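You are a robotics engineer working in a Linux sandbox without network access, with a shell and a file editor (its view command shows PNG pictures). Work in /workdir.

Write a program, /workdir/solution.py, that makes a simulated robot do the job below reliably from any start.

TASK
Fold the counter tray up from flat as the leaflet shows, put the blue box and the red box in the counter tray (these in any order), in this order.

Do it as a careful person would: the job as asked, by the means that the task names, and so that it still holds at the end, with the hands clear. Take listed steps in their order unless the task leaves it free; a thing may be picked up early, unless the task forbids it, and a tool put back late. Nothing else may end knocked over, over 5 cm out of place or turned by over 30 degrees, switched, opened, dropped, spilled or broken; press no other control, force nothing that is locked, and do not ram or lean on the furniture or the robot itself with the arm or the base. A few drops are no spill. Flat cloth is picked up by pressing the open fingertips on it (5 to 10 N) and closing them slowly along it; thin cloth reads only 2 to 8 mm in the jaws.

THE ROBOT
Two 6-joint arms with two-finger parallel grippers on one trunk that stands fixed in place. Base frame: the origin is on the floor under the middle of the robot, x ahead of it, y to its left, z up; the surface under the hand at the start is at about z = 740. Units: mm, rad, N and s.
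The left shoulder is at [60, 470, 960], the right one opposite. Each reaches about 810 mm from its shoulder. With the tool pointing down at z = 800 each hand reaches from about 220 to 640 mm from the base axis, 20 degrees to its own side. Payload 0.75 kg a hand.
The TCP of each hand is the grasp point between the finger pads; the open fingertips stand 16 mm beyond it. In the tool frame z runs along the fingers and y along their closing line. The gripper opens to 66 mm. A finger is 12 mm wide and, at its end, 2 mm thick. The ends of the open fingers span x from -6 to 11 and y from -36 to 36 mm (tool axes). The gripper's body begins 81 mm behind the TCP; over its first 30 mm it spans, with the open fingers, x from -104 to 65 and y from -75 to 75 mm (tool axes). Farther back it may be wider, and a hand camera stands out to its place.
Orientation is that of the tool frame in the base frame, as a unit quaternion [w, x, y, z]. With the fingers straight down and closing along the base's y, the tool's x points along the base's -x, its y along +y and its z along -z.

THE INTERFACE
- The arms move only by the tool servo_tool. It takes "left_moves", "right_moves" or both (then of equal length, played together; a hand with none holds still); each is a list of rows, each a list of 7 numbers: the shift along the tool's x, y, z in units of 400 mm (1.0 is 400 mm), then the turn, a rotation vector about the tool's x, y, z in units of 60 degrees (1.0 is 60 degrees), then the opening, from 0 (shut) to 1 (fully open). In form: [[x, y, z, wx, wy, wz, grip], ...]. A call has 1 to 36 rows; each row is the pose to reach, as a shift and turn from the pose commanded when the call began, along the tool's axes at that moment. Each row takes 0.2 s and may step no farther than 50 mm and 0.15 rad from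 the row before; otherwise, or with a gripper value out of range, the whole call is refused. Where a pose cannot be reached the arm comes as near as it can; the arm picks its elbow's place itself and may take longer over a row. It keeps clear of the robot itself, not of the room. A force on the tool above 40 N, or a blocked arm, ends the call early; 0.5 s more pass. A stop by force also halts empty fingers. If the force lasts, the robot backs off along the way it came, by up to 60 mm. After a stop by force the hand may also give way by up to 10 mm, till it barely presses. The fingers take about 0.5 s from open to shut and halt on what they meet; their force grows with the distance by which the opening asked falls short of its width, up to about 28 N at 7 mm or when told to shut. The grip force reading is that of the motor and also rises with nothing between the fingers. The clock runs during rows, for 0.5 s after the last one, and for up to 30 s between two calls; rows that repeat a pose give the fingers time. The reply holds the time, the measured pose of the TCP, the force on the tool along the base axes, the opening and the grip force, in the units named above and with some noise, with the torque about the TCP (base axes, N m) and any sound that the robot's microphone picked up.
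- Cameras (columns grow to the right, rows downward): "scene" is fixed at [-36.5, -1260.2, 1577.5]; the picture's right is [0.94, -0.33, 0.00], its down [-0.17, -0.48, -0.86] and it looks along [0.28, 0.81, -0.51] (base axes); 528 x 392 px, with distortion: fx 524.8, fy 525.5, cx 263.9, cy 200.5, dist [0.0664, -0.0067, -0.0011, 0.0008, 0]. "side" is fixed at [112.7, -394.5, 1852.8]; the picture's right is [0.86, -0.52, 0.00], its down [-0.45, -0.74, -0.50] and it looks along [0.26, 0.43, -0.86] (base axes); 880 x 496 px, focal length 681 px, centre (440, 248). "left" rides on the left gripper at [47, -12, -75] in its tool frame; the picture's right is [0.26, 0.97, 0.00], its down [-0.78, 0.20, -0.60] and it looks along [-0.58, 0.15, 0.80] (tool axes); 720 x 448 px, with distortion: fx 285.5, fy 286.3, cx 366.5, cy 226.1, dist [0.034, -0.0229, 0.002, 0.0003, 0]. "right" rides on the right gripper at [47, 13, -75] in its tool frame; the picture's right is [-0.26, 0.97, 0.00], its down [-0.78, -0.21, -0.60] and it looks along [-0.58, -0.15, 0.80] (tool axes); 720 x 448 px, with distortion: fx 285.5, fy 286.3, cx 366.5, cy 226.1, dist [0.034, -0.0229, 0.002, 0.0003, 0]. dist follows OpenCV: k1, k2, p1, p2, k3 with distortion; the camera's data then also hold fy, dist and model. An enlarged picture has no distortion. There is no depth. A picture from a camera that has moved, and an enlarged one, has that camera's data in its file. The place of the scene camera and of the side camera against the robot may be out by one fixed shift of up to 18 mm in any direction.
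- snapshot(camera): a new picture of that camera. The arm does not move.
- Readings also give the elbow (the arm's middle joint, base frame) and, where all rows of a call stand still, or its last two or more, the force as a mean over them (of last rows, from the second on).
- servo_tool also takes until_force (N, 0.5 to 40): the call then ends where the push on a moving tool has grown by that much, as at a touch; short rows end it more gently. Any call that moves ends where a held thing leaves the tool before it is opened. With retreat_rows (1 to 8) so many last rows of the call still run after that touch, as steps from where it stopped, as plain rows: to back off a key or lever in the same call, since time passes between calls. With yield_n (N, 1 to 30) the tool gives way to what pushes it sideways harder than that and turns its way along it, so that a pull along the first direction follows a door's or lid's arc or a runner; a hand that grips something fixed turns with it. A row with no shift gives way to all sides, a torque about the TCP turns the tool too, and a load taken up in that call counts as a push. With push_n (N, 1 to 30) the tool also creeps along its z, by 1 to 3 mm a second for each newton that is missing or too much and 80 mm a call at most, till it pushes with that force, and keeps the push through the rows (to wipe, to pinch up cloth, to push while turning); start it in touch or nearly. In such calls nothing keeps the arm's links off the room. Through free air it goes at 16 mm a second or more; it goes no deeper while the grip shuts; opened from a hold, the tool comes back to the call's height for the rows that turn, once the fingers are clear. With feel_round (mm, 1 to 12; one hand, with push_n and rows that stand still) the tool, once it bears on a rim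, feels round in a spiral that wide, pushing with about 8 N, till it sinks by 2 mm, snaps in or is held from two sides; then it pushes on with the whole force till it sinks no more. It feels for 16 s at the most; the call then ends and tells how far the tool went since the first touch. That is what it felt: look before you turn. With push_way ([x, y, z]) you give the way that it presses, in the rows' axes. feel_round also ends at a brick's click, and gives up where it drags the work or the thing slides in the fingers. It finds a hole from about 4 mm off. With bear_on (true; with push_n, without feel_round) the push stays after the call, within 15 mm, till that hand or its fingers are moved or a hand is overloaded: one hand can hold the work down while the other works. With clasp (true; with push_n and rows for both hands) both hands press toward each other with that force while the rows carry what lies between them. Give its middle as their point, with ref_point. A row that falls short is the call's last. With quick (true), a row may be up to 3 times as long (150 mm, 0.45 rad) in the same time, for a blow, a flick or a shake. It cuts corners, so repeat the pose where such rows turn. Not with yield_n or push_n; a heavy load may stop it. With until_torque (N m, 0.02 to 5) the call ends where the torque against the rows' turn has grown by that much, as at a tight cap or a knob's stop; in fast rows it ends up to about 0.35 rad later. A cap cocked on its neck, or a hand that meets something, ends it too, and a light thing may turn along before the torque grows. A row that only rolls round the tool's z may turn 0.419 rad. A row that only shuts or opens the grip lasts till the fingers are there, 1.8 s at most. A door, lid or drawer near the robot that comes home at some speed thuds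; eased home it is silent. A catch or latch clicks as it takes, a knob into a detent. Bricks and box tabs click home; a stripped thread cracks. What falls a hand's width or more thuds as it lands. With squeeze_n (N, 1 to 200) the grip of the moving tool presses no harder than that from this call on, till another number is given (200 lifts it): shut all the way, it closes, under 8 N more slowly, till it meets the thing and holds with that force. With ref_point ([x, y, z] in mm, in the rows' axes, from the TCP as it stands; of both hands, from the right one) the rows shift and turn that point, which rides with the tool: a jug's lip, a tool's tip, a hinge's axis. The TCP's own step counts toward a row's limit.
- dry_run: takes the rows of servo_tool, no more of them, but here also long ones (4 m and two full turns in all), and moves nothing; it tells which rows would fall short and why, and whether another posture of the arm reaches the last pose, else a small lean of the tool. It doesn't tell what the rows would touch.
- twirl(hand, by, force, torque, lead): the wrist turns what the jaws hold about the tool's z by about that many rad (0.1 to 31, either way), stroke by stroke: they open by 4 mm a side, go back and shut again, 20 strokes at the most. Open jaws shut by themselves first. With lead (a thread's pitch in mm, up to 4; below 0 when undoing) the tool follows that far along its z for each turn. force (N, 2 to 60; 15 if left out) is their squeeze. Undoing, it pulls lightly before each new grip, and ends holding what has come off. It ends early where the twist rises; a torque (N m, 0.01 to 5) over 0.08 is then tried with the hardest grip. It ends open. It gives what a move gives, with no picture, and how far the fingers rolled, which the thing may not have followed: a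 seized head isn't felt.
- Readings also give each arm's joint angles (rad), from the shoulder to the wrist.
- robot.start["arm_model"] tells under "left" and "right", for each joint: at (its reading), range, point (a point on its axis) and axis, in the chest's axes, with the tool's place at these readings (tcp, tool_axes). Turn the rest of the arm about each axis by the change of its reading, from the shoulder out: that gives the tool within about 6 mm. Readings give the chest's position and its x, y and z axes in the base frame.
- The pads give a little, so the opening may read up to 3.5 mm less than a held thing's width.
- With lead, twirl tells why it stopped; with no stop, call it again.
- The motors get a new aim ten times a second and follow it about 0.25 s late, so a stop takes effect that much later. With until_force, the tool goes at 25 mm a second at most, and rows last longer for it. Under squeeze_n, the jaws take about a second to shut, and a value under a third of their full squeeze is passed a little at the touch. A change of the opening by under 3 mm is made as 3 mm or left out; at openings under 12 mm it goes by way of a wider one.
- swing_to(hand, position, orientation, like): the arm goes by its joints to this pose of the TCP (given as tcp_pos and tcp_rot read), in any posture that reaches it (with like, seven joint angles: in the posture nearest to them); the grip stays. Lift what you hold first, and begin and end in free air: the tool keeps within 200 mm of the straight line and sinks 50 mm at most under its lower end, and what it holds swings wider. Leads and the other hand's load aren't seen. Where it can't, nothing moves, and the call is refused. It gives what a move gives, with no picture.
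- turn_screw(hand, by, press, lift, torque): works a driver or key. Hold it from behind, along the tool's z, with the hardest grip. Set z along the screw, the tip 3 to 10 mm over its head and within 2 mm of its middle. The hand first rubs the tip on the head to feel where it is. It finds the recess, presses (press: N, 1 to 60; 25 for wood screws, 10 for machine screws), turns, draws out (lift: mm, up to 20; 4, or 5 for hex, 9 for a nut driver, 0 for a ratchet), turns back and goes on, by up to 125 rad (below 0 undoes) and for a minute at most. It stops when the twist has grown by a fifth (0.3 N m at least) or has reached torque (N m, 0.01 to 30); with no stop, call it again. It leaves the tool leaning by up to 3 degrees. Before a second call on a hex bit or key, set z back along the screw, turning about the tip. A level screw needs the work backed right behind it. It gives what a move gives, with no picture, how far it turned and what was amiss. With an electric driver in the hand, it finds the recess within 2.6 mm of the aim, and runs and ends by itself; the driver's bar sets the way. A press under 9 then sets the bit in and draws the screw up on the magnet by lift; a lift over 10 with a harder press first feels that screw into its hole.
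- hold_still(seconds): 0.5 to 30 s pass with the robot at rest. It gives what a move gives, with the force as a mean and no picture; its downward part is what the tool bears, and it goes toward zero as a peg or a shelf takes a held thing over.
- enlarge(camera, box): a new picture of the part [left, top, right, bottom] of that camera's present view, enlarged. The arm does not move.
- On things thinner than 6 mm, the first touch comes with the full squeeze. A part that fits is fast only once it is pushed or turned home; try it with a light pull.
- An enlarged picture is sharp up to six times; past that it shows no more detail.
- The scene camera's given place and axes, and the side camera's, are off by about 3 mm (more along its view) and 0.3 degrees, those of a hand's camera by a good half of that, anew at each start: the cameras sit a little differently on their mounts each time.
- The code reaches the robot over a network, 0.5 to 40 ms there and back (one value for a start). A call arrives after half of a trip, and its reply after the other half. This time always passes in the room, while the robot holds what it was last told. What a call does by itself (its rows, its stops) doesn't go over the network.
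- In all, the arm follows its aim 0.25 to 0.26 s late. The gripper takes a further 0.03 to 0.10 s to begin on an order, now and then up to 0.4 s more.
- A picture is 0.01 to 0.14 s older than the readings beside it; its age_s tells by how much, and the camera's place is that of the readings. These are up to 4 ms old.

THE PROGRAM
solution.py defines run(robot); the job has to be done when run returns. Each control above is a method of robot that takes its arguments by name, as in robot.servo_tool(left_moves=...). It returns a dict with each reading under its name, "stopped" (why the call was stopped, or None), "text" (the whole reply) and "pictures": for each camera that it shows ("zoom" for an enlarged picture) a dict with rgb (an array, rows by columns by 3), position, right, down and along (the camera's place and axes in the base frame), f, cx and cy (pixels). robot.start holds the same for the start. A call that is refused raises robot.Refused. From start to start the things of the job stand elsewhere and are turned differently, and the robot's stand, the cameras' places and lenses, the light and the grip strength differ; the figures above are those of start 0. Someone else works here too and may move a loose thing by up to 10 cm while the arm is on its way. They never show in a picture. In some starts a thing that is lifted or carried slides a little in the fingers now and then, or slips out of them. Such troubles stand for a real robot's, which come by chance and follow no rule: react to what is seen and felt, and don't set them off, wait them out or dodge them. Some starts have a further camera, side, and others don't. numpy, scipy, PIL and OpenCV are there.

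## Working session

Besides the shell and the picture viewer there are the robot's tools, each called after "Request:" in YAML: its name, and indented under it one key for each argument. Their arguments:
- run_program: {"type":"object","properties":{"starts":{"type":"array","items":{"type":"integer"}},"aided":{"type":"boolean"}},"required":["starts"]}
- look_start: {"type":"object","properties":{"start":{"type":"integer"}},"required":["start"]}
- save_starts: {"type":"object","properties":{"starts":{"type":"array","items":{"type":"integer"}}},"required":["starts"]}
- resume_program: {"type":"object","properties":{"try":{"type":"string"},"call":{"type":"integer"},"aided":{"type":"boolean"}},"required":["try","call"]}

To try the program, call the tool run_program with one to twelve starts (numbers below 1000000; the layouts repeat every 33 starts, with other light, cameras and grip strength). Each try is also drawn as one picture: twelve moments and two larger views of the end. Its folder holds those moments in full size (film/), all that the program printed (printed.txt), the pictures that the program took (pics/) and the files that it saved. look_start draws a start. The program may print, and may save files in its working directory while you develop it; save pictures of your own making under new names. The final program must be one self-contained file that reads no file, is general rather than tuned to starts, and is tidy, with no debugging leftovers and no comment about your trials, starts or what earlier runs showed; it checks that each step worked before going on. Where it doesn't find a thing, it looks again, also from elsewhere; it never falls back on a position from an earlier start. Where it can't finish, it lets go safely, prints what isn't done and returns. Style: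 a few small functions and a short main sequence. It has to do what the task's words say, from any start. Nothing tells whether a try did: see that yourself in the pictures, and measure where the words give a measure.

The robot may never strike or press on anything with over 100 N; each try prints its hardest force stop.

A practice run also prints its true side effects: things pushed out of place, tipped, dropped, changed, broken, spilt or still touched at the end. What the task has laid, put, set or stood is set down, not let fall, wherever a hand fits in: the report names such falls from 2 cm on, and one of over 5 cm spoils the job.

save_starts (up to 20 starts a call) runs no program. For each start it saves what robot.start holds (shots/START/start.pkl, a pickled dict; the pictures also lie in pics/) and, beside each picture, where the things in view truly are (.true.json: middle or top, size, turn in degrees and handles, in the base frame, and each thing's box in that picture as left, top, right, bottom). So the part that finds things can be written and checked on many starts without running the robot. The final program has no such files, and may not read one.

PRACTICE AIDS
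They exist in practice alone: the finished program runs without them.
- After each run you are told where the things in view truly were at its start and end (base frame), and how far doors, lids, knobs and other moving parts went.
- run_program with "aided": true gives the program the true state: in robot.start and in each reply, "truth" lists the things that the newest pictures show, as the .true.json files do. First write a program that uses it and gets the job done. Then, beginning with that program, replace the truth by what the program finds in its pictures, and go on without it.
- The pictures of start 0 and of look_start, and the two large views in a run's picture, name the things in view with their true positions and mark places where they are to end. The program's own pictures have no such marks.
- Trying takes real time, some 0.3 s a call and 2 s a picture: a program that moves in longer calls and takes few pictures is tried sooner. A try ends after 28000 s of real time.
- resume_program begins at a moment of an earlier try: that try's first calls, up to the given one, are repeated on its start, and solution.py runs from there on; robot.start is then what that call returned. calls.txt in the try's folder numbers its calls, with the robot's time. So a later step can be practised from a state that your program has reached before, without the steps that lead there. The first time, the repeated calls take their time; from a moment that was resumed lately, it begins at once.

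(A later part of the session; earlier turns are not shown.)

Request:
run_program:
  starts: [7003,7031,8016,8073,9124,9184]

```text
start 7003: the program ran to its end; ended at 573 s after 285 calls; force stops 0; side effects: none; picture: runs/067_start7003/film.png
truly, at the start (base frame, mm): counter tray middle [396.0, 39.0, 741.0], turned -49.0 degrees; blue box middle [349.0, 474.0, 761.0], turned 72.0 degrees; counter tray inside top [399.0, 41.0, 743.0], turned -49.0 degrees; red box middle [315.0, -180.0, 761.0], turned 179.0 degrees; counter tray front wall middle [325.0, -22.0, 741.0], turned to 0.0 degrees (shut 90.0, open 0.0); counter tray left front ear middle [251.0, 67.0, 741.0], turned to 0.0 degrees (shut 90.0, open 0.0); counter tray left inner wall middle [276.0, 178.0, 741.0], turned to 0.0 degrees (shut 90.0, open 0.0); counter tray right front ear middle [402.0, -109.0, 741.0], turned to 0.0 degrees (shut 90.0, open 0.0); counter tray left back ear middle [390.0, 186.0, 741.0], turned to 0.0 degrees (shut 90.0, open 0.0); counter tray left wall top middle [297.0, 154.0, 741.0], turned to 0.0 degrees (shut 90.0, open 0.0); counter tray left outer wall middle [318.0, 130.0, 741.0], turned to 0.0 degrees (shut 90.0, open 0.0); counter tray right outer wall middle [474.0, -53.0, 741.0], turned to 0.0 degrees (shut 90.0, open 0.0); counter tray right wall top middle [495.0, -77.0, 741.0], turned to 0.0 degrees (shut 90.0, open 0.0); counter tray back wall middle [466.0, 99.0, 741.0], turned to 0.0 degrees (shut 90.0, open 0.0); counter tray right inner wall middle [516.0, -101.0, 741.0], turned to 0.0 degrees (shut 90.0, open 0.0); counter tray right back ear middle [541.0, 10.0, 741.0], turned to 0.0 degrees (shut 90.0, open 0.0)
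truly, at the end (base frame, mm): counter tray middle [384.0, 4.0, 741.0], turned -86.0 degrees; blue box middle [377.0, 38.0, 764.0], turned -176.0 degrees; counter tray inside top [388.0, 4.0, 743.0], turned -86.0 degrees; red box middle [385.0, -32.0, 764.0], turned -176.0 degrees; counter tray left wall top middle [377.0, 91.0, 799.0], turned to 92.3 degrees (shut 90.0, open 0.0); counter tray right wall top middle [391.0, -83.0, 799.0], turned to 91.1 degrees (shut 90.0, open 0.0); counter tray left outer wall middle [377.0, 95.0, 771.0], turned to 89.5 degrees (shut 90.0, open 0.0); counter tray right outer wall middle [391.0, -87.0, 771.0], turned to 89.5 degrees (shut 90.0, open 0.0); counter tray left inner wall middle [378.0, 88.0, 771.0], turned to 87.0 degrees (shut 90.0, open 0.0); counter tray left back ear middle [413.0, 94.0, 769.0], turned to 89.6 degrees (shut 90.0, open 0.0); counter tray right inner wall middle [391.0, -80.0, 771.0], turned to 88.2 degrees (shut 90.0, open 0.0); counter tray right front ear middle [356.0, -86.0, 769.0], turned to 89.6 degrees (shut 90.0, open 0.0); counter tray left front ear middle [342.0, 89.0, 769.0], turned to 89.6 degrees (shut 90.0, open 0.0); counter tray right back ear middle [426.0, -81.0, 769.0], turned to 89.6 degrees (shut 90.0, open 0.0); counter tray back wall middle [448.0, 9.0, 771.0], turned to 90.5 degrees (shut 90.0, open 0.0); counter tray front wall middle [320.0, -1.0, 771.0], turned to 90.0 degrees (shut 90.0, open 0.0)
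truly, parts that move: counter tray front wall turns from 90 (shut) to 0 (open) degrees: 0 at the start, 0 to 146.9 on the way, 90 at the end; counter tray left front ear turns from 90 (shut) to 0 (open) degrees: 0 at the start, -27.9 to 172 on the way, 89.6 at the end; counter tray left inner wall turns from 90 (shut) to 0 (open) degrees: 0 at the start, 0 to 102.9 on the way, 87 at the end; counter tray right front ear turns from 90 (shut) to 0 (open) degrees: 0 at the start, -27.9 to 172 on the way, 89.6 at the end; counter tray left back ear turns from 90 (shut) to 0 (open) degrees: 0 at the start, -13.8 to 172 on the way, 89.6 at the end; counter tray left wall top turns from 90 (shut) to 0 (open) degrees: 0 at the start, 0 to 99.3 on the way, 92.3 at the end; counter tray left outer wall turns from 90 (shut) to 0 (open) degrees: 0 at the start, 0 to 90.5 on the way, 89.5 at the end; counter tray right outer wall turns from 90 (shut) to 0 (open) degrees: 0 at the start, 0 to 90.4 on the way, 89.5 at the end
The tray is folded and both boxes are in it.

start 7031: the program ran to its end; ended at 651 s after 332 calls; force stops 0; side effects: none; picture: runs/067_start7031/film.png
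truly, at the start (base frame, mm): counter tray middle [469.0, 240.0, 741.0], turned -71.0 degrees; blue box middle [346.0, 512.0, 761.0], turned 79.0 degrees; counter tray inside top [473.0, 241.0, 743.0], turned -71.0 degrees; red box middle [437.0, -149.0, 761.0], turned 74.0 degrees; counter tray right front ear middle [420.0, 101.0, 741.0], turned to 0.0 degrees (shut 90.0, open 0.0); counter tray left inner wall middle [410.0, 414.0, 741.0], turned to 0.0 degrees (shut 90.0, open 0.0); counter tray left wall top middle [420.0, 384.0, 741.0], turned to 0.0 degrees (shut 90.0, open 0.0); counter tray left outer wall middle [431.0, 354.0, 741.0], turned to 0.0 degrees (shut 90.0, open 0.0); counter tray left front ear middle [345.0, 320.0, 741.0], turned to 0.0 degrees (shut 90.0, open 0.0); counter tray left back ear middle [519.0, 379.0, 741.0], turned to 0.0 degrees (shut 90.0, open 0.0); counter tray front wall middle [381.0, 210.0, 741.0], turned to 0.0 degrees (shut 90.0, open 0.0); counter tray right inner wall middle [528.0, 66.0, 741.0], turned to 0.0 degrees (shut 90.0, open 0.0); counter tray right wall top middle [518.0, 96.0, 741.0], turned to 0.0 degrees (shut 90.0, open 0.0); counter tray right outer wall middle [508.0, 126.0, 741.0], turned to 0.0 degrees (shut 90.0, open 0.0); counter tray back wall middle [558.0, 270.0, 741.0], turned to 0.0 degrees (shut 90.0, open 0.0); counter tray right back ear middle [593.0, 160.0, 741.0], turned to 0.0 degrees (shut 90.0, open 0.0)
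truly, at the end (base frame, mm): counter tray middle [395.0, 3.0, 741.0], turned -91.0 degrees; blue box middle [396.0, 37.0, 764.0], turned 179.0 degrees; counter tray inside top [399.0, 3.0, 743.0], turned -91.0 degrees; red box middle [394.0, -31.0, 764.0], turned -1.0 degrees; counter tray right wall top middle [393.0, -85.0, 799.0], turned to 91.0 degrees (shut 90.0, open 0.0); counter tray left wall top middle [397.0, 91.0, 799.0], turned to 91.2 degrees (shut 90.0, open 0.0); counter tray right outer wall middle [393.0, -88.0, 771.0], turned to 89.5 degrees (shut 90.0, open 0.0); counter tray right inner wall middle [393.0, -81.0, 771.0], turned to 88.3 degrees (shut 90.0, open 0.0); counter tray left outer wall middle [398.0, 94.0, 771.0], turned to 89.5 degrees (shut 90.0, open 0.0); counter tray right back ear middle [428.0, -85.0, 769.0], turned to 89.6 degrees (shut 90.0, open 0.0); counter tray right front ear middle [358.0, -84.0, 769.0], turned to 89.6 degrees (shut 90.0, open 0.0); counter tray left inner wall middle [397.0, 87.0, 771.0], turned to 88.1 degrees (shut 90.0, open 0.0); counter tray left front ear middle [362.0, 92.0, 769.0], turned to 89.6 degrees (shut 90.0, open 0.0); counter tray left back ear middle [433.0, 90.0, 769.0], turned to 89.6 degrees (shut 90.0, open 0.0); counter tray back wall middle [459.0, 2.0, 771.0], turned to 90.7 degrees (shut 90.0, open 0.0); counter tray front wall middle [331.0, 5.0, 771.0], turned to 89.6 degrees (shut 90.0, open 0.0)
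truly, parts that move: counter tray right front ear turns from 90 (shut) to 0 (open) degrees: 0 at the start, -30.4 to 172 on the way, 89.6 at the end; counter tray left inner wall turns from 90 (shut) to 0 (open) degrees: 0 at the start, 0 to 102.6 on the way, 88.1 at the end; counter tray left wall top turns from 90 (shut) to 0 (open) degrees: 0 at the start, 0 to 98.3 on the way, 91.2 at the end; counter tray left outer wall turns from 90 (shut) to 0 (open) degrees: 0 at the start, 0 to 90.5 on the way, 89.5 at the end; counter tray left front ear turns from 90 (shut) to 0 (open) degrees: 0 at the start, -30.4 to 172 on the way, 89.6 at the end; counter tray left back ear turns from 90 (shut) to 0 (open) degrees: 0 at the start, -19.4 to 172 on the way, 89.6 at the end; counter tray front wall turns from 90 (shut) to 0 (open) degrees: 0 at the start, 0 to 147.4 on the way, 89.6 at the end; counter tray right inner wall turns from 90 (shut) to 0 (open) degrees: 0 at the start, 0 to 109.7 on the way, 88.3 at the end
the red box has slipped out of the fingers
The tray is folded and both boxes are in it.

start 8016: the program ran to its end; ended at 642 s after 336 calls; force stops 0; side effects: none; picture: runs/067_start8016/film.png
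truly, at the start (base frame, mm): counter tray middle [435.0, 84.0, 741.0], turned -123.0 degrees; blue box middle [396.0, 333.0, 761.0], turned 179.0 degrees; counter tray inside top [439.0, 82.0, 743.0], turned -123.0 degrees; red box middle [506.0, -260.0, 761.0], turned -96.0 degrees; counter tray front wall middle [357.0, 135.0, 741.0], turned to 0.0 degrees (shut 90.0, open 0.0); counter tray left front ear middle [422.0, 232.0, 741.0], turned to 0.0 degrees (shut 90.0, open 0.0); counter tray left outer wall middle [501.0, 185.0, 741.0], turned to 0.0 degrees (shut 90.0, open 0.0); counter tray right inner wall middle [335.0, -70.0, 741.0], turned to 0.0 degrees (shut 90.0, open 0.0); counter tray left wall top middle [518.0, 212.0, 741.0], turned to 0.0 degrees (shut 90.0, open 0.0); counter tray right wall top middle [352.0, -43.0, 741.0], turned to 0.0 degrees (shut 90.0, open 0.0); counter tray right outer wall middle [370.0, -16.0, 741.0], turned to 0.0 degrees (shut 90.0, open 0.0); counter tray right front ear middle [295.0, 37.0, 741.0], turned to 0.0 degrees (shut 90.0, open 0.0); counter tray left inner wall middle [536.0, 239.0, 741.0], turned to 0.0 degrees (shut 90.0, open 0.0); counter tray right back ear middle [449.0, -63.0, 741.0], turned to 0.0 degrees (shut 90.0, open 0.0); counter tray back wall middle [513.0, 34.0, 741.0], turned to 0.0 degrees (shut 90.0, open 0.0); counter tray left back ear middle [575.0, 132.0, 741.0], turned to 0.0 degrees (shut 90.0, open 0.0)
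truly, at the end (base frame, mm): counter tray middle [384.0, 18.0, 741.0], turned -89.0 degrees; blue box middle [380.0, 54.0, 764.0], turned -179.0 degrees; counter tray inside top [388.0, 18.0, 743.0], turned -89.0 degrees; red box middle [385.0, -17.0, 764.0], turned -180.0 degrees; counter tray right wall top middle [385.0, -70.0, 799.0], turned to 90.3 degrees (shut 90.0, open 0.0); counter tray left wall top middle [383.0, 105.0, 799.0], turned to 90.2 degrees (shut 90.0, open 0.0); counter tray right outer wall middle [385.0, -73.0, 771.0], turned to 89.5 degrees (shut 90.0, open 0.0); counter tray left outer wall middle [383.0, 109.0, 771.0], turned to 89.5 degrees (shut 90.0, open 0.0); counter tray right inner wall middle [385.0, -66.0, 771.0], turned to 89.0 degrees (shut 90.0, open 0.0); counter tray left inner wall middle [383.0, 102.0, 771.0], turned to 89.1 degrees (shut 90.0, open 0.0); counter tray right front ear middle [350.0, -70.0, 769.0], turned to 89.6 degrees (shut 90.0, open 0.0); counter tray right back ear middle [420.0, -70.0, 769.0], turned to 89.6 degrees (shut 90.0, open 0.0); counter tray left back ear middle [418.0, 106.0, 769.0], turned to 89.6 degrees (shut 90.0, open 0.0); counter tray left front ear middle [348.0, 105.0, 769.0], turned to 89.6 degrees (shut 90.0, open 0.0); counter tray front wall middle [320.0, 17.0, 771.0], turned to 90.3 degrees (shut 90.0, open 0.0); counter tray back wall middle [448.0, 18.0, 771.0], turned to 90.7 degrees (shut 90.0, open 0.0)
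truly, parts that move: counter tray front wall turns from 90 (shut) to 0 (open) degrees: 0 at the start, 0 to 148.2 on the way, 90.3 at the end; counter tray left front ear turns from 90 (shut) to 0 (open) degrees: 0 at the start, -33.9 to 172 on the way, 89.6 at the end; counter tray left outer wall turns from 90 (shut) to 0 (open) degrees: 0 at the start, 0 to 90.4 on the way, 89.5 at the end; counter tray right inner wall turns from 90 (shut) to 0 (open) degrees: 0 at the start, 0 to 109.9 on the way, 89 at the end; counter tray left wall top turns from 90 (shut) to 0 (open) degrees: 0 at the start, 0 to 98.1 on the way, 90.2 at the end; counter tray right wall top turns from 90 (shut) to 0 (open) degrees: 0 at the start, 0 to 98.7 on the way, 90.3 at the end; counter tray right outer wall turns from 90 (shut) to 0 (open) degrees: 0 at the start, 0 to 90.5 on the way, 89.5 at the end; counter tray right front ear turns from 90 (shut) to 0 (open) degrees: 0 at the start, -33.9 to 172 on the way, 89.6 at the end
The tray is folded and both boxes are in it.

start 8073: the program ran to its end; ended at 609 s after 302 calls; force stops 0; side effects: none; picture: runs/067_start8073/film.png
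truly, at the start (base frame, mm): counter tray middle [482.0, 87.0, 741.0], turned 72.0 degrees; blue box middle [341.0, 361.0, 761.0], turned 49.0 degrees; counter tray inside top [478.0, 88.0, 743.0], turned 72.0 degrees; red box middle [344.0, -196.0, 761.0], turned 30.0 degrees; counter tray right back ear middle [430.0, 225.0, 741.0], turned to 0.0 degrees (shut 90.0, open 0.0); counter tray left back ear middle [358.0, 5.0, 741.0], turned to 0.0 degrees (shut 90.0, open 0.0); counter tray right inner wall middle [539.0, 262.0, 741.0], turned to 0.0 degrees (shut 90.0, open 0.0); counter tray left wall top middle [434.0, -58.0, 741.0], turned to 0.0 degrees (shut 90.0, open 0.0); counter tray right wall top middle [529.0, 232.0, 741.0], turned to 0.0 degrees (shut 90.0, open 0.0); counter tray left inner wall middle [424.0, -88.0, 741.0], turned to 0.0 degrees (shut 90.0, open 0.0); counter tray left outer wall middle [444.0, -27.0, 741.0], turned to 0.0 degrees (shut 90.0, open 0.0); counter tray right outer wall middle [519.0, 201.0, 741.0], turned to 0.0 degrees (shut 90.0, open 0.0); counter tray back wall middle [393.0, 116.0, 741.0], turned to 0.0 degrees (shut 90.0, open 0.0); counter tray left front ear middle [533.0, -52.0, 741.0], turned to 0.0 degrees (shut 90.0, open 0.0); counter tray right front ear middle [605.0, 168.0, 741.0], turned to 0.0 degrees (shut 90.0, open 0.0); counter tray leaflet middle [723.0, 229.0, 873.0], turned -88.0 degrees
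truly, at the end (base frame, mm): counter tray middle [390.0, 18.0, 741.0], turned 87.0 degrees; blue box middle [391.0, 53.0, 764.0], turned -3.0 degrees; counter tray inside top [386.0, 19.0, 743.0], turned 87.0 degrees; red box middle [389.0, -18.0, 764.0], turned -3.0 degrees; counter tray left wall top middle [385.0, -69.0, 799.0], turned to 90.8 degrees (shut 90.0, open 0.0); counter tray right wall top middle [395.0, 106.0, 799.0], turned to 92.3 degrees (shut 90.0, open 0.0); counter tray left outer wall middle [385.0, -72.0, 771.0], turned to 89.5 degrees (shut 90.0, open 0.0); counter tray right outer wall middle [395.0, 109.0, 771.0], turned to 89.5 degrees (shut 90.0, open 0.0); counter tray left inner wall middle [385.0, -65.0, 771.0], turned to 88.5 degrees (shut 90.0, open 0.0); counter tray right inner wall middle [395.0, 102.0, 771.0], turned to 87.0 degrees (shut 90.0, open 0.0); counter tray left front ear middle [420.0, -71.0, 769.0], turned to 89.6 degrees (shut 90.0, open 0.0); counter tray right back ear middle [359.0, 108.0, 769.0], turned to 89.6 degrees (shut 90.0, open 0.0); counter tray left back ear middle [349.0, -67.0, 769.0], turned to 89.6 degrees (shut 90.0, open 0.0); counter tray right front ear middle [430.0, 104.0, 769.0], turned to 89.6 degrees (shut 90.0, open 0.0); counter tray front wall middle [453.0, 15.0, 771.0], turned to 90.6 degrees (shut 90.0, open 0.0); counter tray back wall middle [326.0, 22.0, 771.0], turned to 89.7 degrees (shut 90.0, open 0.0)
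truly, parts that move: counter tray right back ear turns from 90 (shut) to 0 (open) degrees: 0 at the start, -27.9 to 172 on the way, 89.6 at the end; counter tray left back ear turns from 90 (shut) to 0 (open) degrees: 0 at the start, -27.9 to 172 on the way, 89.6 at the end; counter tray right inner wall turns from 90 (shut) to 0 (open) degrees: 0 at the start, 0 to 108.1 on the way, 87 at the end; counter tray left wall top turns from 90 (shut) to 0 (open) degrees: 0 at the start, 0 to 99.6 on the way, 90.8 at the end; counter tray right wall top turns from 90 (shut) to 0 (open) degrees: 0 at the start, 0 to 99.5 on the way, 92.3 at the end; counter tray left inner wall turns from 90 (shut) to 0 (open) degrees: 0 at the start, 0 to 109.6 on the way, 88.5 at the end; counter tray left outer wall turns from 90 (shut) to 0 (open) degrees: 0 at the start, 0 to 90.5 on the way, 89.5 at the end; counter tray right outer wall turns from 90 (shut) to 0 (open) degrees: 0 at the start, 0 to 90.5 on the way, 89.5 at the end
The tray is folded and both boxes are in it.

start 9124: the program ran to its end; ended at 599 s after 299 calls; force stops 0; side effects: none; picture: runs/067_start9124/film.png
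truly, at the start (base frame, mm): counter tray middle [422.0, 142.0, 741.0], turned -100.0 degrees; blue box middle [613.0, 374.0, 761.0], turned -96.0 degrees; counter tray inside top [426.0, 141.0, 743.0], turned -100.0 degrees; red box middle [383.0, -259.0, 761.0], turned -78.0 degrees; counter tray right inner wall middle [391.0, -40.0, 741.0], turned to 0.0 degrees (shut 90.0, open 0.0); counter tray right wall top middle [397.0, -8.0, 741.0], turned to 0.0 degrees (shut 90.0, open 0.0); counter tray right outer wall middle [402.0, 24.0, 741.0], turned to 0.0 degrees (shut 90.0, open 0.0); counter tray right front ear middle [312.0, 43.0, 741.0], turned to 0.0 degrees (shut 90.0, open 0.0); counter tray left inner wall middle [452.0, 324.0, 741.0], turned to 0.0 degrees (shut 90.0, open 0.0); counter tray left wall top middle [447.0, 292.0, 741.0], turned to 0.0 degrees (shut 90.0, open 0.0); counter tray right back ear middle [493.0, 13.0, 741.0], turned to 0.0 degrees (shut 90.0, open 0.0); counter tray left outer wall middle [442.0, 260.0, 741.0], turned to 0.0 degrees (shut 90.0, open 0.0); counter tray left front ear middle [351.0, 272.0, 741.0], turned to 0.0 degrees (shut 90.0, open 0.0); counter tray left back ear middle [532.0, 241.0, 741.0], turned to 0.0 degrees (shut 90.0, open 0.0); counter tray front wall middle [330.0, 157.0, 741.0], turned to 0.0 degrees (shut 90.0, open 0.0); counter tray back wall middle [514.0, 127.0, 741.0], turned to 0.0 degrees (shut 90.0, open 0.0)
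truly, at the end (base frame, mm): counter tray middle [379.0, 10.0, 741.0], turned -92.0 degrees; blue box middle [380.0, 49.0, 764.0], turned -1.0 degrees; counter tray inside top [383.0, 10.0, 743.0], turned -92.0 degrees; red box middle [379.0, -26.0, 764.0], turned 178.0 degrees; counter tray right wall top middle [376.0, -77.0, 799.0], turned to 91.1 degrees (shut 90.0, open 0.0); counter tray left wall top middle [381.0, 98.0, 799.0], turned to 89.6 degrees (shut 90.0, open 0.0); counter tray right outer wall middle [376.0, -81.0, 771.0], turned to 89.5 degrees (shut 90.0, open 0.0); counter tray left outer wall middle [381.0, 101.0, 771.0], turned to 89.5 degrees (shut 90.0, open 0.0); counter tray right inner wall middle [376.0, -74.0, 771.0], turned to 88.2 degrees (shut 90.0, open 0.0); counter tray left inner wall middle [381.0, 94.0, 771.0], turned to 89.7 degrees (shut 90.0, open 0.0); counter tray right back ear middle [411.0, -78.0, 769.0], turned to 89.6 degrees (shut 90.0, open 0.0); counter tray left front ear middle [345.0, 99.0, 769.0], turned to 89.6 degrees (shut 90.0, open 0.0); counter tray right front ear middle [340.0, -76.0, 769.0], turned to 89.6 degrees (shut 90.0, open 0.0); counter tray left back ear middle [416.0, 97.0, 769.0], turned to 89.6 degrees (shut 90.0, open 0.0); counter tray back wall middle [442.0, 8.0, 771.0], turned to 90.6 degrees (shut 90.0, open 0.0); counter tray front wall middle [314.0, 12.0, 771.0], turned to 89.7 degrees (shut 90.0, open 0.0)
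truly, parts that move: counter tray right inner wall turns from 90 (shut) to 0 (open) degrees: 0 at the start, 0 to 109.4 on the way, 88.2 at the end; counter tray right wall top turns from 90 (shut) to 0 (open) degrees: 0 at the start, 0 to 99.3 on the way, 91.1 at the end; counter tray right outer wall turns from 90 (shut) to 0 (open) degrees: 0 at the start, 0 to 90.4 on the way, 89.5 at the end; counter tray right front ear turns from 90 (shut) to 0 (open) degrees: 0 at the start, -30.3 to 172 on the way, 89.6 at the end; counter tray left inner wall turns from 90 (shut) to 0 (open) degrees: 0 at the start, 0 to 110 on the way, 89.7 at the end; counter tray left wall top turns from 90 (shut) to 0 (open) degrees: 0 at the start, 0 to 90 on the way, 89.6 at the end; counter tray right back ear turns from 90 (shut) to 0 (open) degrees: 0 at the start, -27.9 to 172 on the way, 89.6 at the end; counter tray left outer wall turns from 90 (shut) to 0 (open) degrees: 0 at the start, 0 to 90.4 on the way, 89.5 at the end
the red box has slipped out of the fingers
The tray is folded and both boxes are in it.

start 9184: the program ran to its end; ended at 599 s after 298 calls; force stops 0; side effects: none; picture: runs/067_start9184/film.png
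truly, at the start (base frame, mm): counter tray middle [391.0, 109.0, 741.0], turned 137.0 degrees; blue box middle [294.0, 371.0, 761.0], turned -160.0 degrees; counter tray inside top [388.0, 106.0, 743.0], turned 137.0 degrees; red box middle [415.0, -224.0, 761.0], turned -150.0 degrees; counter tray left back ear middle [413.0, -37.0, 741.0], turned to 0.0 degrees (shut 90.0, open 0.0); counter tray back wall middle [327.0, 41.0, 741.0], turned to 0.0 degrees (shut 90.0, open 0.0); counter tray left outer wall middle [479.0, 28.0, 741.0], turned to 0.0 degrees (shut 90.0, open 0.0); counter tray left wall top middle [502.0, 6.0, 741.0], turned to 0.0 degrees (shut 90.0, open 0.0); counter tray left inner wall middle [526.0, -16.0, 741.0], turned to 0.0 degrees (shut 90.0, open 0.0); counter tray right front ear middle [368.0, 255.0, 741.0], turned to 0.0 degrees (shut 90.0, open 0.0); counter tray right back ear middle [243.0, 120.0, 741.0], turned to 0.0 degrees (shut 90.0, open 0.0); counter tray right inner wall middle [255.0, 234.0, 741.0], turned to 0.0 degrees (shut 90.0, open 0.0); counter tray right wall top middle [279.0, 213.0, 741.0], turned to 0.0 degrees (shut 90.0, open 0.0); counter tray right outer wall middle [302.0, 191.0, 741.0], turned to 0.0 degrees (shut 90.0, open 0.0); counter tray left front ear middle [538.0, 98.0, 741.0], turned to 0.0 degrees (shut 90.0, open 0.0); counter tray front wall middle [454.0, 178.0, 741.0], turned to 0.0 degrees (shut 90.0, open 0.0)
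truly, at the end (base frame, mm): counter tray middle [391.0, 16.0, 741.0], turned 88.0 degrees; blue box middle [396.0, 52.0, 764.0], turned 178.0 degrees; counter tray inside top [387.0, 17.0, 743.0], turned 88.0 degrees; red box middle [389.0, -19.0, 764.0], turned 177.0 degrees; counter tray left wall top middle [388.0, -71.0, 799.0], turned to 91.2 degrees (shut 90.0, open 0.0); counter tray right wall top middle [395.0, 104.0, 799.0], turned to 89.8 degrees (shut 90.0, open 0.0); counter tray left outer wall middle [387.0, -74.0, 771.0], turned to 89.5 degrees (shut 90.0, open 0.0); counter tray right outer wall middle [395.0, 107.0, 771.0], turned to 89.5 degrees (shut 90.0, open 0.0); counter tray left inner wall middle [388.0, -67.0, 771.0], turned to 88.1 degrees (shut 90.0, open 0.0); counter tray right inner wall middle [395.0, 100.0, 771.0], turned to 89.5 degrees (shut 90.0, open 0.0); counter tray left front ear middle [423.0, -72.0, 769.0], turned to 89.6 degrees (shut 90.0, open 0.0); counter tray right back ear middle [359.0, 105.0, 769.0], turned to 89.6 degrees (shut 90.0, open 0.0); counter tray left back ear middle [352.0, -70.0, 769.0], turned to 89.6 degrees (shut 90.0, open 0.0); counter tray right front ear middle [430.0, 103.0, 769.0], turned to 89.8 degrees (shut 90.0, open 0.0); counter tray front wall middle [455.0, 14.0, 771.0], turned to 90.6 degrees (shut 90.0, open 0.0); counter tray back wall middle [327.0, 19.0, 771.0], turned to 89.4 degrees (shut 90.0, open 0.0)
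truly, parts that move: counter tray left back ear turns from 90 (shut) to 0 (open) degrees: 0 at the start, -47.5 to 172 on the way, 89.6 at the end; counter tray back wall turns from 90 (shut) to 0 (open) degrees: 0 at the start, 0 to 151.5 on the way, 89.4 at the end; counter tray left outer wall turns from 90 (shut) to 0 (open) degrees: 0 at the start, 0 to 90.5 on the way, 89.5 at the end; counter tray left wall top turns from 90 (shut) to 0 (open) degrees: 0 at the start, 0 to 99.3 on the way, 91.2 at the end; counter tray left inner wall turns from 90 (shut) to 0 (open) degrees: 0 at the start, 0 to 98.8 on the way, 88.1 at the end; counter tray right front ear turns from 90 (shut) to 0 (open) degrees: 0 at the start, -18.7 to 172 on the way, 89.8 at the end; counter tray right back ear turns from 90 (shut) to 0 (open) degrees: 0 at the start, -47.5 to 172 on the way, 89.6 at the end; counter tray right inner wall turns from 90 (shut) to 0 (open) degrees: 0 at the start, 0 to 110.6 on the way, 89.5 at the end
The tray is folded and both boxes are in it.
```

View /workdir/runs/067_start7031/film.png

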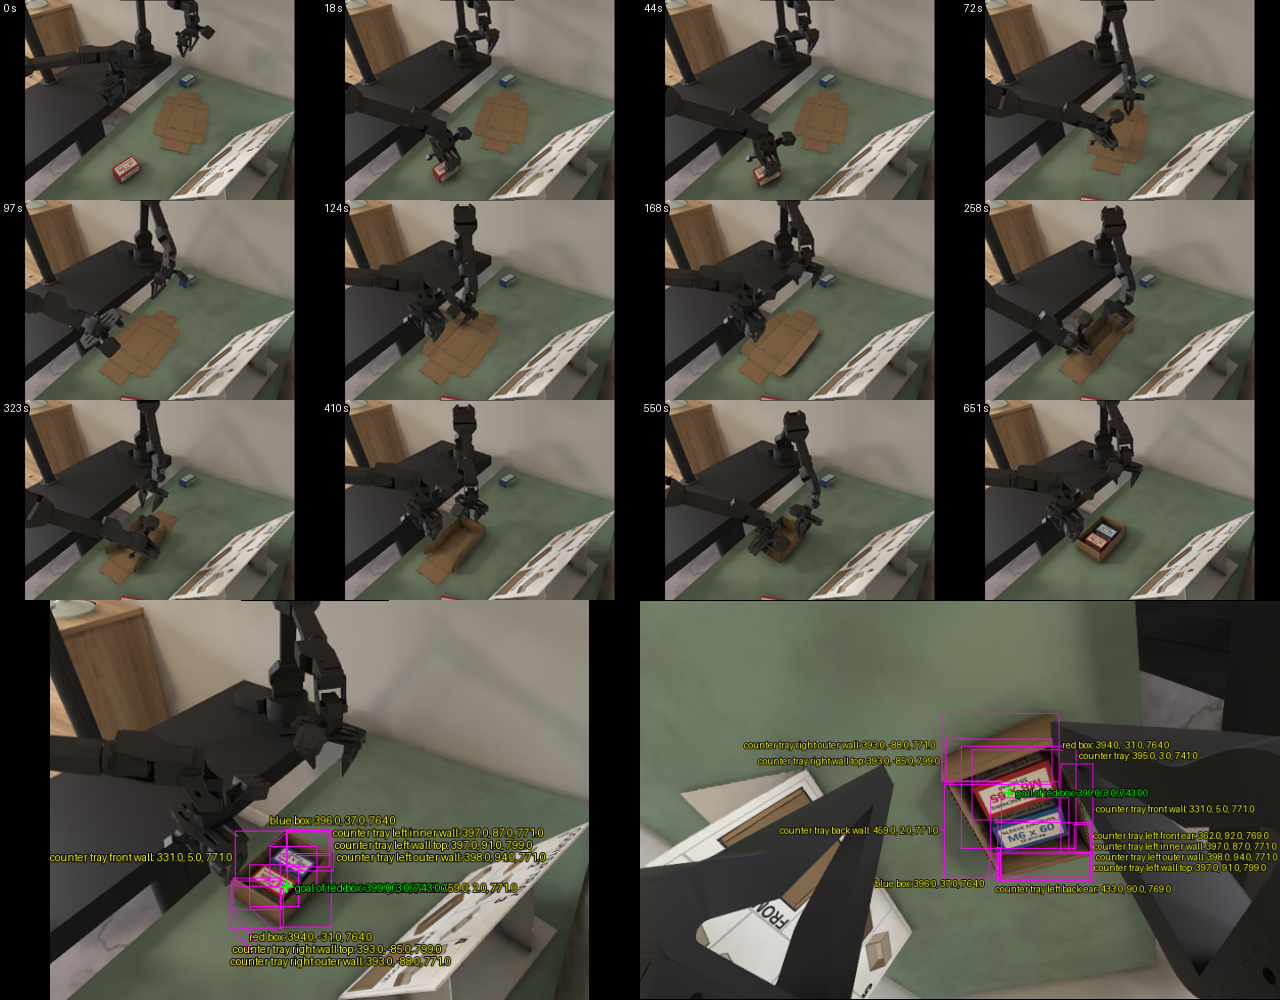

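```bash
cd /workdir && for d in runs/066_* runs/067_*; do echo "== $d"; cat $d/printed.txt; done; grep -n -i -E "truth|open\(|pickle|imwrite|\.save|debug|start [0-9]" solution.py; sed -n '/^def run/,$p' solution.py
```

```text
== runs/066_start1001
The tray is folded and both boxes are in it.
== runs/066_start2017
The tray is folded and both boxes are in it.
== runs/066_start3039
The tray is folded and both boxes are in it.
== runs/066_start4062
The tray is folded and both boxes are in it.
== runs/066_start5110
The tray is folded and both boxes are in it.
== runs/066_start6157
the red box has slipped out of the fingers
The tray is folded and both boxes are in it.
== runs/067_start7003
The tray is folded and both boxes are in it.
== runs/067_start7031
the red box has slipped out of the fingers
The tray is folded and both boxes are in it.
== runs/067_start8016
The tray is folded and both boxes are in it.
== runs/067_start8073
The tray is folded and both boxes are in it.
== runs/067_start9124
the red box has slipped out of the fingers
The tray is folded and both boxes are in it.
== runs/067_start9184
The tray is folded and both boxes are in it.
def run(robot):
    rig, to_do = Rig(robot), list(STEPS)
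    while to_do and attempt(rig, *STEPS[to_do[0]]):
        to_do.pop(0)
    print("Not done: " + ", ".join(to_do) if to_do else "The tray is folded and both boxes are in it.")
```

Request:
run_program:
  starts: [13200,16501,19805,23106,26408,29709,33012,36313,39614,42915,46217]

```text
start 13200: the program ran to its end; ended at 591 s after 294 calls; force stops 0; side effects: none; picture: runs/068_start13200/film.png
truly, at the start (base frame, mm): counter tray middle [455.0, -5.0, 741.0], turned 74.0 degrees; blue box middle [411.0, 343.0, 761.0], turned 160.0 degrees; counter tray inside top [451.0, -4.0, 743.0], turned 74.0 degrees; red box middle [543.0, -225.0, 761.0], turned 176.0 degrees; long anchor bolt middle [401.0, -570.0, 798.0], turned -90.0 degrees; counter tray right back ear middle [399.0, 132.0, 741.0], turned to 0.0 degrees (shut 90.0, open 0.0); long anchor bolt middle [457.0, -570.0, 798.0], turned -90.0 degrees; long anchor bolt middle [513.0, -570.0, 798.0], turned -90.0 degrees; counter tray right wall top middle [498.0, 141.0, 741.0], turned to 0.0 degrees (shut 90.0, open 0.0); counter tray right inner wall middle [507.0, 171.0, 741.0], turned to 0.0 degrees (shut 90.0, open 0.0); counter tray right outer wall middle [489.0, 110.0, 741.0], turned to 0.0 degrees (shut 90.0, open 0.0); long anchor bolt middle [569.0, -570.0, 798.0], turned -90.0 degrees; counter tray back wall middle [365.0, 21.0, 741.0], turned to 0.0 degrees (shut 90.0, open 0.0); long slit sleeve middle [401.0, -510.0, 786.0], turned -80.0 degrees; drilled bolt holder middle [485.0, -540.0, 757.0], turned -90.0 degrees; long slit sleeve middle [457.0, -510.0, 786.0], turned -115.0 degrees
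truly, at the end (base frame, mm): counter tray middle [389.0, 23.0, 741.0], turned 89.0 degrees; blue box middle [389.0, 58.0, 764.0], turned 178.0 degrees; counter tray inside top [385.0, 23.0, 743.0], turned 89.0 degrees; red box middle [389.0, -10.0, 764.0], turned 179.0 degrees; counter tray left wall top middle [388.0, -64.0, 799.0], turned to 90.4 degrees (shut 90.0, open 0.0); counter tray right wall top middle [391.0, 111.0, 799.0], turned to 90.2 degrees (shut 90.0, open 0.0); counter tray left outer wall middle [388.0, -68.0, 771.0], turned to 89.5 degrees (shut 90.0, open 0.0); counter tray right outer wall middle [391.0, 114.0, 771.0], turned to 89.5 degrees (shut 90.0, open 0.0); counter tray left inner wall middle [388.0, -61.0, 771.0], turned to 88.9 degrees (shut 90.0, open 0.0); counter tray right inner wall middle [390.0, 107.0, 771.0], turned to 89.1 degrees (shut 90.0, open 0.0); counter tray left front ear middle [423.0, -65.0, 769.0], turned to 89.6 degrees (shut 90.0, open 0.0); counter tray left back ear middle [352.0, -64.0, 769.0], turned to 89.6 degrees (shut 90.0, open 0.0); counter tray right back ear middle [355.0, 112.0, 769.0], turned to 89.6 degrees (shut 90.0, open 0.0); counter tray right front ear middle [426.0, 110.0, 769.0], turned to 89.6 degrees (shut 90.0, open 0.0); counter tray front wall middle [453.0, 22.0, 771.0], turned to 90.7 degrees (shut 90.0, open 0.0); counter tray back wall middle [325.0, 24.0, 771.0], turned to 90.3 degrees (shut 90.0, open 0.0)
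truly, parts that move: counter tray right back ear turns from 90 (shut) to 0 (open) degrees: 0 at the start, -27.9 to 172 on the way, 89.6 at the end; counter tray right wall top turns from 90 (shut) to 0 (open) degrees: 0 at the start, 0 to 99.5 on the way, 90.2 at the end; counter tray right inner wall turns from 90 (shut) to 0 (open) degrees: 0 at the start, 0 to 110.9 on the way, 89.1 at the end; counter tray right outer wall turns from 90 (shut) to 0 (open) degrees: 0 at the start, 0 to 90.5 on the way, 89.5 at the end; counter tray back wall turns from 90 (shut) to 0 (open) degrees: 0 at the start, 0 to 146.5 on the way, 90.3 at the end; counter tray left inner wall turns from 90 (shut) to 0 (open) degrees: 0 at the start, 0 to 109.8 on the way, 88.9 at the end; counter tray left wall top turns from 90 (shut) to 0 (open) degrees: 0 at the start, 0 to 98.6 on the way, 90.4 at the end; counter tray left back ear turns from 90 (shut) to 0 (open) degrees: 0 at the start, -27.9 to 172 on the way, 89.6 at the end
The tray is folded and both boxes are in it.

start 16501: the program ran to its end; ended at 590 s after 285 calls; force stops 0; side effects: none; picture: runs/068_start16501/film.png
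truly, at the start (base frame, mm): counter tray middle [350.0, 149.0, 741.0], turned 149.0 degrees; blue box middle [322.0, 463.0, 761.0], turned -70.0 degrees; counter tray inside top [348.0, 146.0, 743.0], turned 149.0 degrees; red box middle [533.0, -144.0, 761.0], turned 95.0 degrees; counter tray left back ear middle [401.0, 10.0, 741.0], turned to 0.0 degrees (shut 90.0, open 0.0); counter tray back wall middle [301.0, 70.0, 741.0], turned to 0.0 degrees (shut 90.0, open 0.0); counter tray left outer wall middle [452.0, 87.0, 741.0], turned to 0.0 degrees (shut 90.0, open 0.0); counter tray left wall top middle [480.0, 70.0, 741.0], turned to 0.0 degrees (shut 90.0, open 0.0); counter tray left inner wall middle [507.0, 53.0, 741.0], turned to 0.0 degrees (shut 90.0, open 0.0); counter tray right back ear middle [203.0, 131.0, 741.0], turned to 0.0 degrees (shut 90.0, open 0.0); counter tray left front ear middle [497.0, 167.0, 741.0], turned to 0.0 degrees (shut 90.0, open 0.0); counter tray right front ear middle [299.0, 288.0, 741.0], turned to 0.0 degrees (shut 90.0, open 0.0); counter tray front wall middle [398.0, 229.0, 741.0], turned to 0.0 degrees (shut 90.0, open 0.0); counter tray right outer wall middle [247.0, 212.0, 741.0], turned to 0.0 degrees (shut 90.0, open 0.0); counter tray right wall top middle [220.0, 229.0, 741.0], turned to 0.0 degrees (shut 90.0, open 0.0); counter tray right inner wall middle [193.0, 245.0, 741.0], turned to 0.0 degrees (shut 90.0, open 0.0)
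truly, at the end (base frame, mm): counter tray middle [390.0, 10.0, 741.0], turned 92.0 degrees; blue box middle [322.0, 463.0, 761.0], turned -70.0 degrees; counter tray inside top [386.0, 10.0, 743.0], turned 92.0 degrees; red box middle [556.0, -244.0, 761.0], turned 25.0 degrees; counter tray right inner wall middle [386.0, 166.0, 776.0], turned to 1.1 degrees (shut 90.0, open 0.0); counter tray right front ear middle [425.0, 102.0, 771.0], turned to 84.7 degrees (shut 90.0, open 0.0); counter tray right back ear middle [349.0, 99.0, 772.0], turned to 84.5 degrees (shut 90.0, open 0.0); counter tray left back ear middle [323.0, -107.0, 769.0], turned to -8.8 degrees (shut 90.0, open 0.0); counter tray left front ear middle [464.0, -103.0, 769.0], turned to -7.5 degrees (shut 90.0, open 0.0); counter tray right wall top middle [386.0, 160.0, 745.0], turned to 78.7 degrees (shut 90.0, open 0.0); counter tray left inner wall middle [396.0, -174.0, 742.0], turned to 0.8 degrees (shut 90.0, open 0.0); counter tray left wall top middle [395.0, -142.0, 742.0], turned to 0.7 degrees (shut 90.0, open 0.0); counter tray left outer wall middle [394.0, -109.0, 742.0], turned to 0.1 degrees (shut 90.0, open 0.0); counter tray right outer wall middle [387.0, 130.0, 741.0], turned to -0.0 degrees (shut 90.0, open 0.0); counter tray back wall middle [323.0, 8.0, 770.0], turned to 83.6 degrees (shut 90.0, open 0.0); counter tray front wall middle [457.0, 13.0, 771.0], turned to 85.6 degrees (shut 90.0, open 0.0)
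truly, parts that move: counter tray left back ear turns from 90 (shut) to 0 (open) degrees: 0 at the start, -22.4 to 0.1 on the way, -8.8 at the end; counter tray back wall turns from 90 (shut) to 0 (open) degrees: 0 at the start, 0 to 144.3 on the way, 83.6 at the end; counter tray left outer wall turns from 90 (shut) to 0 (open) degrees: 0 at the start, -0.8 to 2.5 on the way, 0.1 at the end; counter tray left wall top turns from 90 (shut) to 0 (open) degrees: 0 at the start, 0 to 1.3 on the way, 0.7 at the end; counter tray left inner wall turns from 90 (shut) to 0 (open) degrees: 0 at the start, -0.1 to 1.3 on the way, 0.8 at the end; counter tray right back ear turns from 90 (shut) to 0 (open) degrees: 0 at the start, -22.4 to 172 on the way, 84.5 at the end; counter tray left front ear turns from 90 (shut) to 0 (open) degrees: 0 at the start, -19.4 to 0.1 on the way, -7.5 at the end; counter tray right front ear turns from 90 (shut) to 0 (open) degrees: 0 at the start, -19.4 to 172 on the way, 84.7 at the end
the end's flap doesn't come up
the tabs didn't click home
the tabs didn't click home
the tabs didn't click home
Not done: fold the left end, fold the right end, put in the blue box, put in the red box, see both boxes in the tray

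start 19805: the program ran to its end; ended at 619 s after 310 calls; force stops 0; side effects: none; picture: runs/068_start19805/film.png
truly, at the start (base frame, mm): counter tray middle [362.0, 149.0, 741.0], turned -90.0 degrees; blue box middle [452.0, 384.0, 761.0], turned -43.0 degrees; counter tray inside top [366.0, 149.0, 743.0], turned -90.0 degrees; red box middle [370.0, -232.0, 761.0], turned 8.0 degrees; counter tray left wall top middle [361.0, 301.0, 741.0], turned to 0.0 degrees (shut 90.0, open 0.0); counter tray left outer wall middle [361.0, 269.0, 741.0], turned to 0.0 degrees (shut 90.0, open 0.0); counter tray left back ear middle [453.0, 265.0, 741.0], turned to 0.0 degrees (shut 90.0, open 0.0); counter tray left inner wall middle [361.0, 333.0, 741.0], turned to 0.0 degrees (shut 90.0, open 0.0); counter tray right inner wall middle [363.0, -35.0, 741.0], turned to 0.0 degrees (shut 90.0, open 0.0); counter tray right wall top middle [363.0, -4.0, 741.0], turned to 0.0 degrees (shut 90.0, open 0.0); counter tray right outer wall middle [362.0, 29.0, 741.0], turned to 0.0 degrees (shut 90.0, open 0.0); counter tray left front ear middle [270.0, 264.0, 741.0], turned to 0.0 degrees (shut 90.0, open 0.0); counter tray right front ear middle [271.0, 32.0, 741.0], turned to 0.0 degrees (shut 90.0, open 0.0); counter tray back wall middle [455.0, 149.0, 741.0], turned to 0.0 degrees (shut 90.0, open 0.0); counter tray right back ear middle [454.0, 33.0, 741.0], turned to 0.0 degrees (shut 90.0, open 0.0); counter tray front wall middle [269.0, 148.0, 741.0], turned to 0.0 degrees (shut 90.0, open 0.0)
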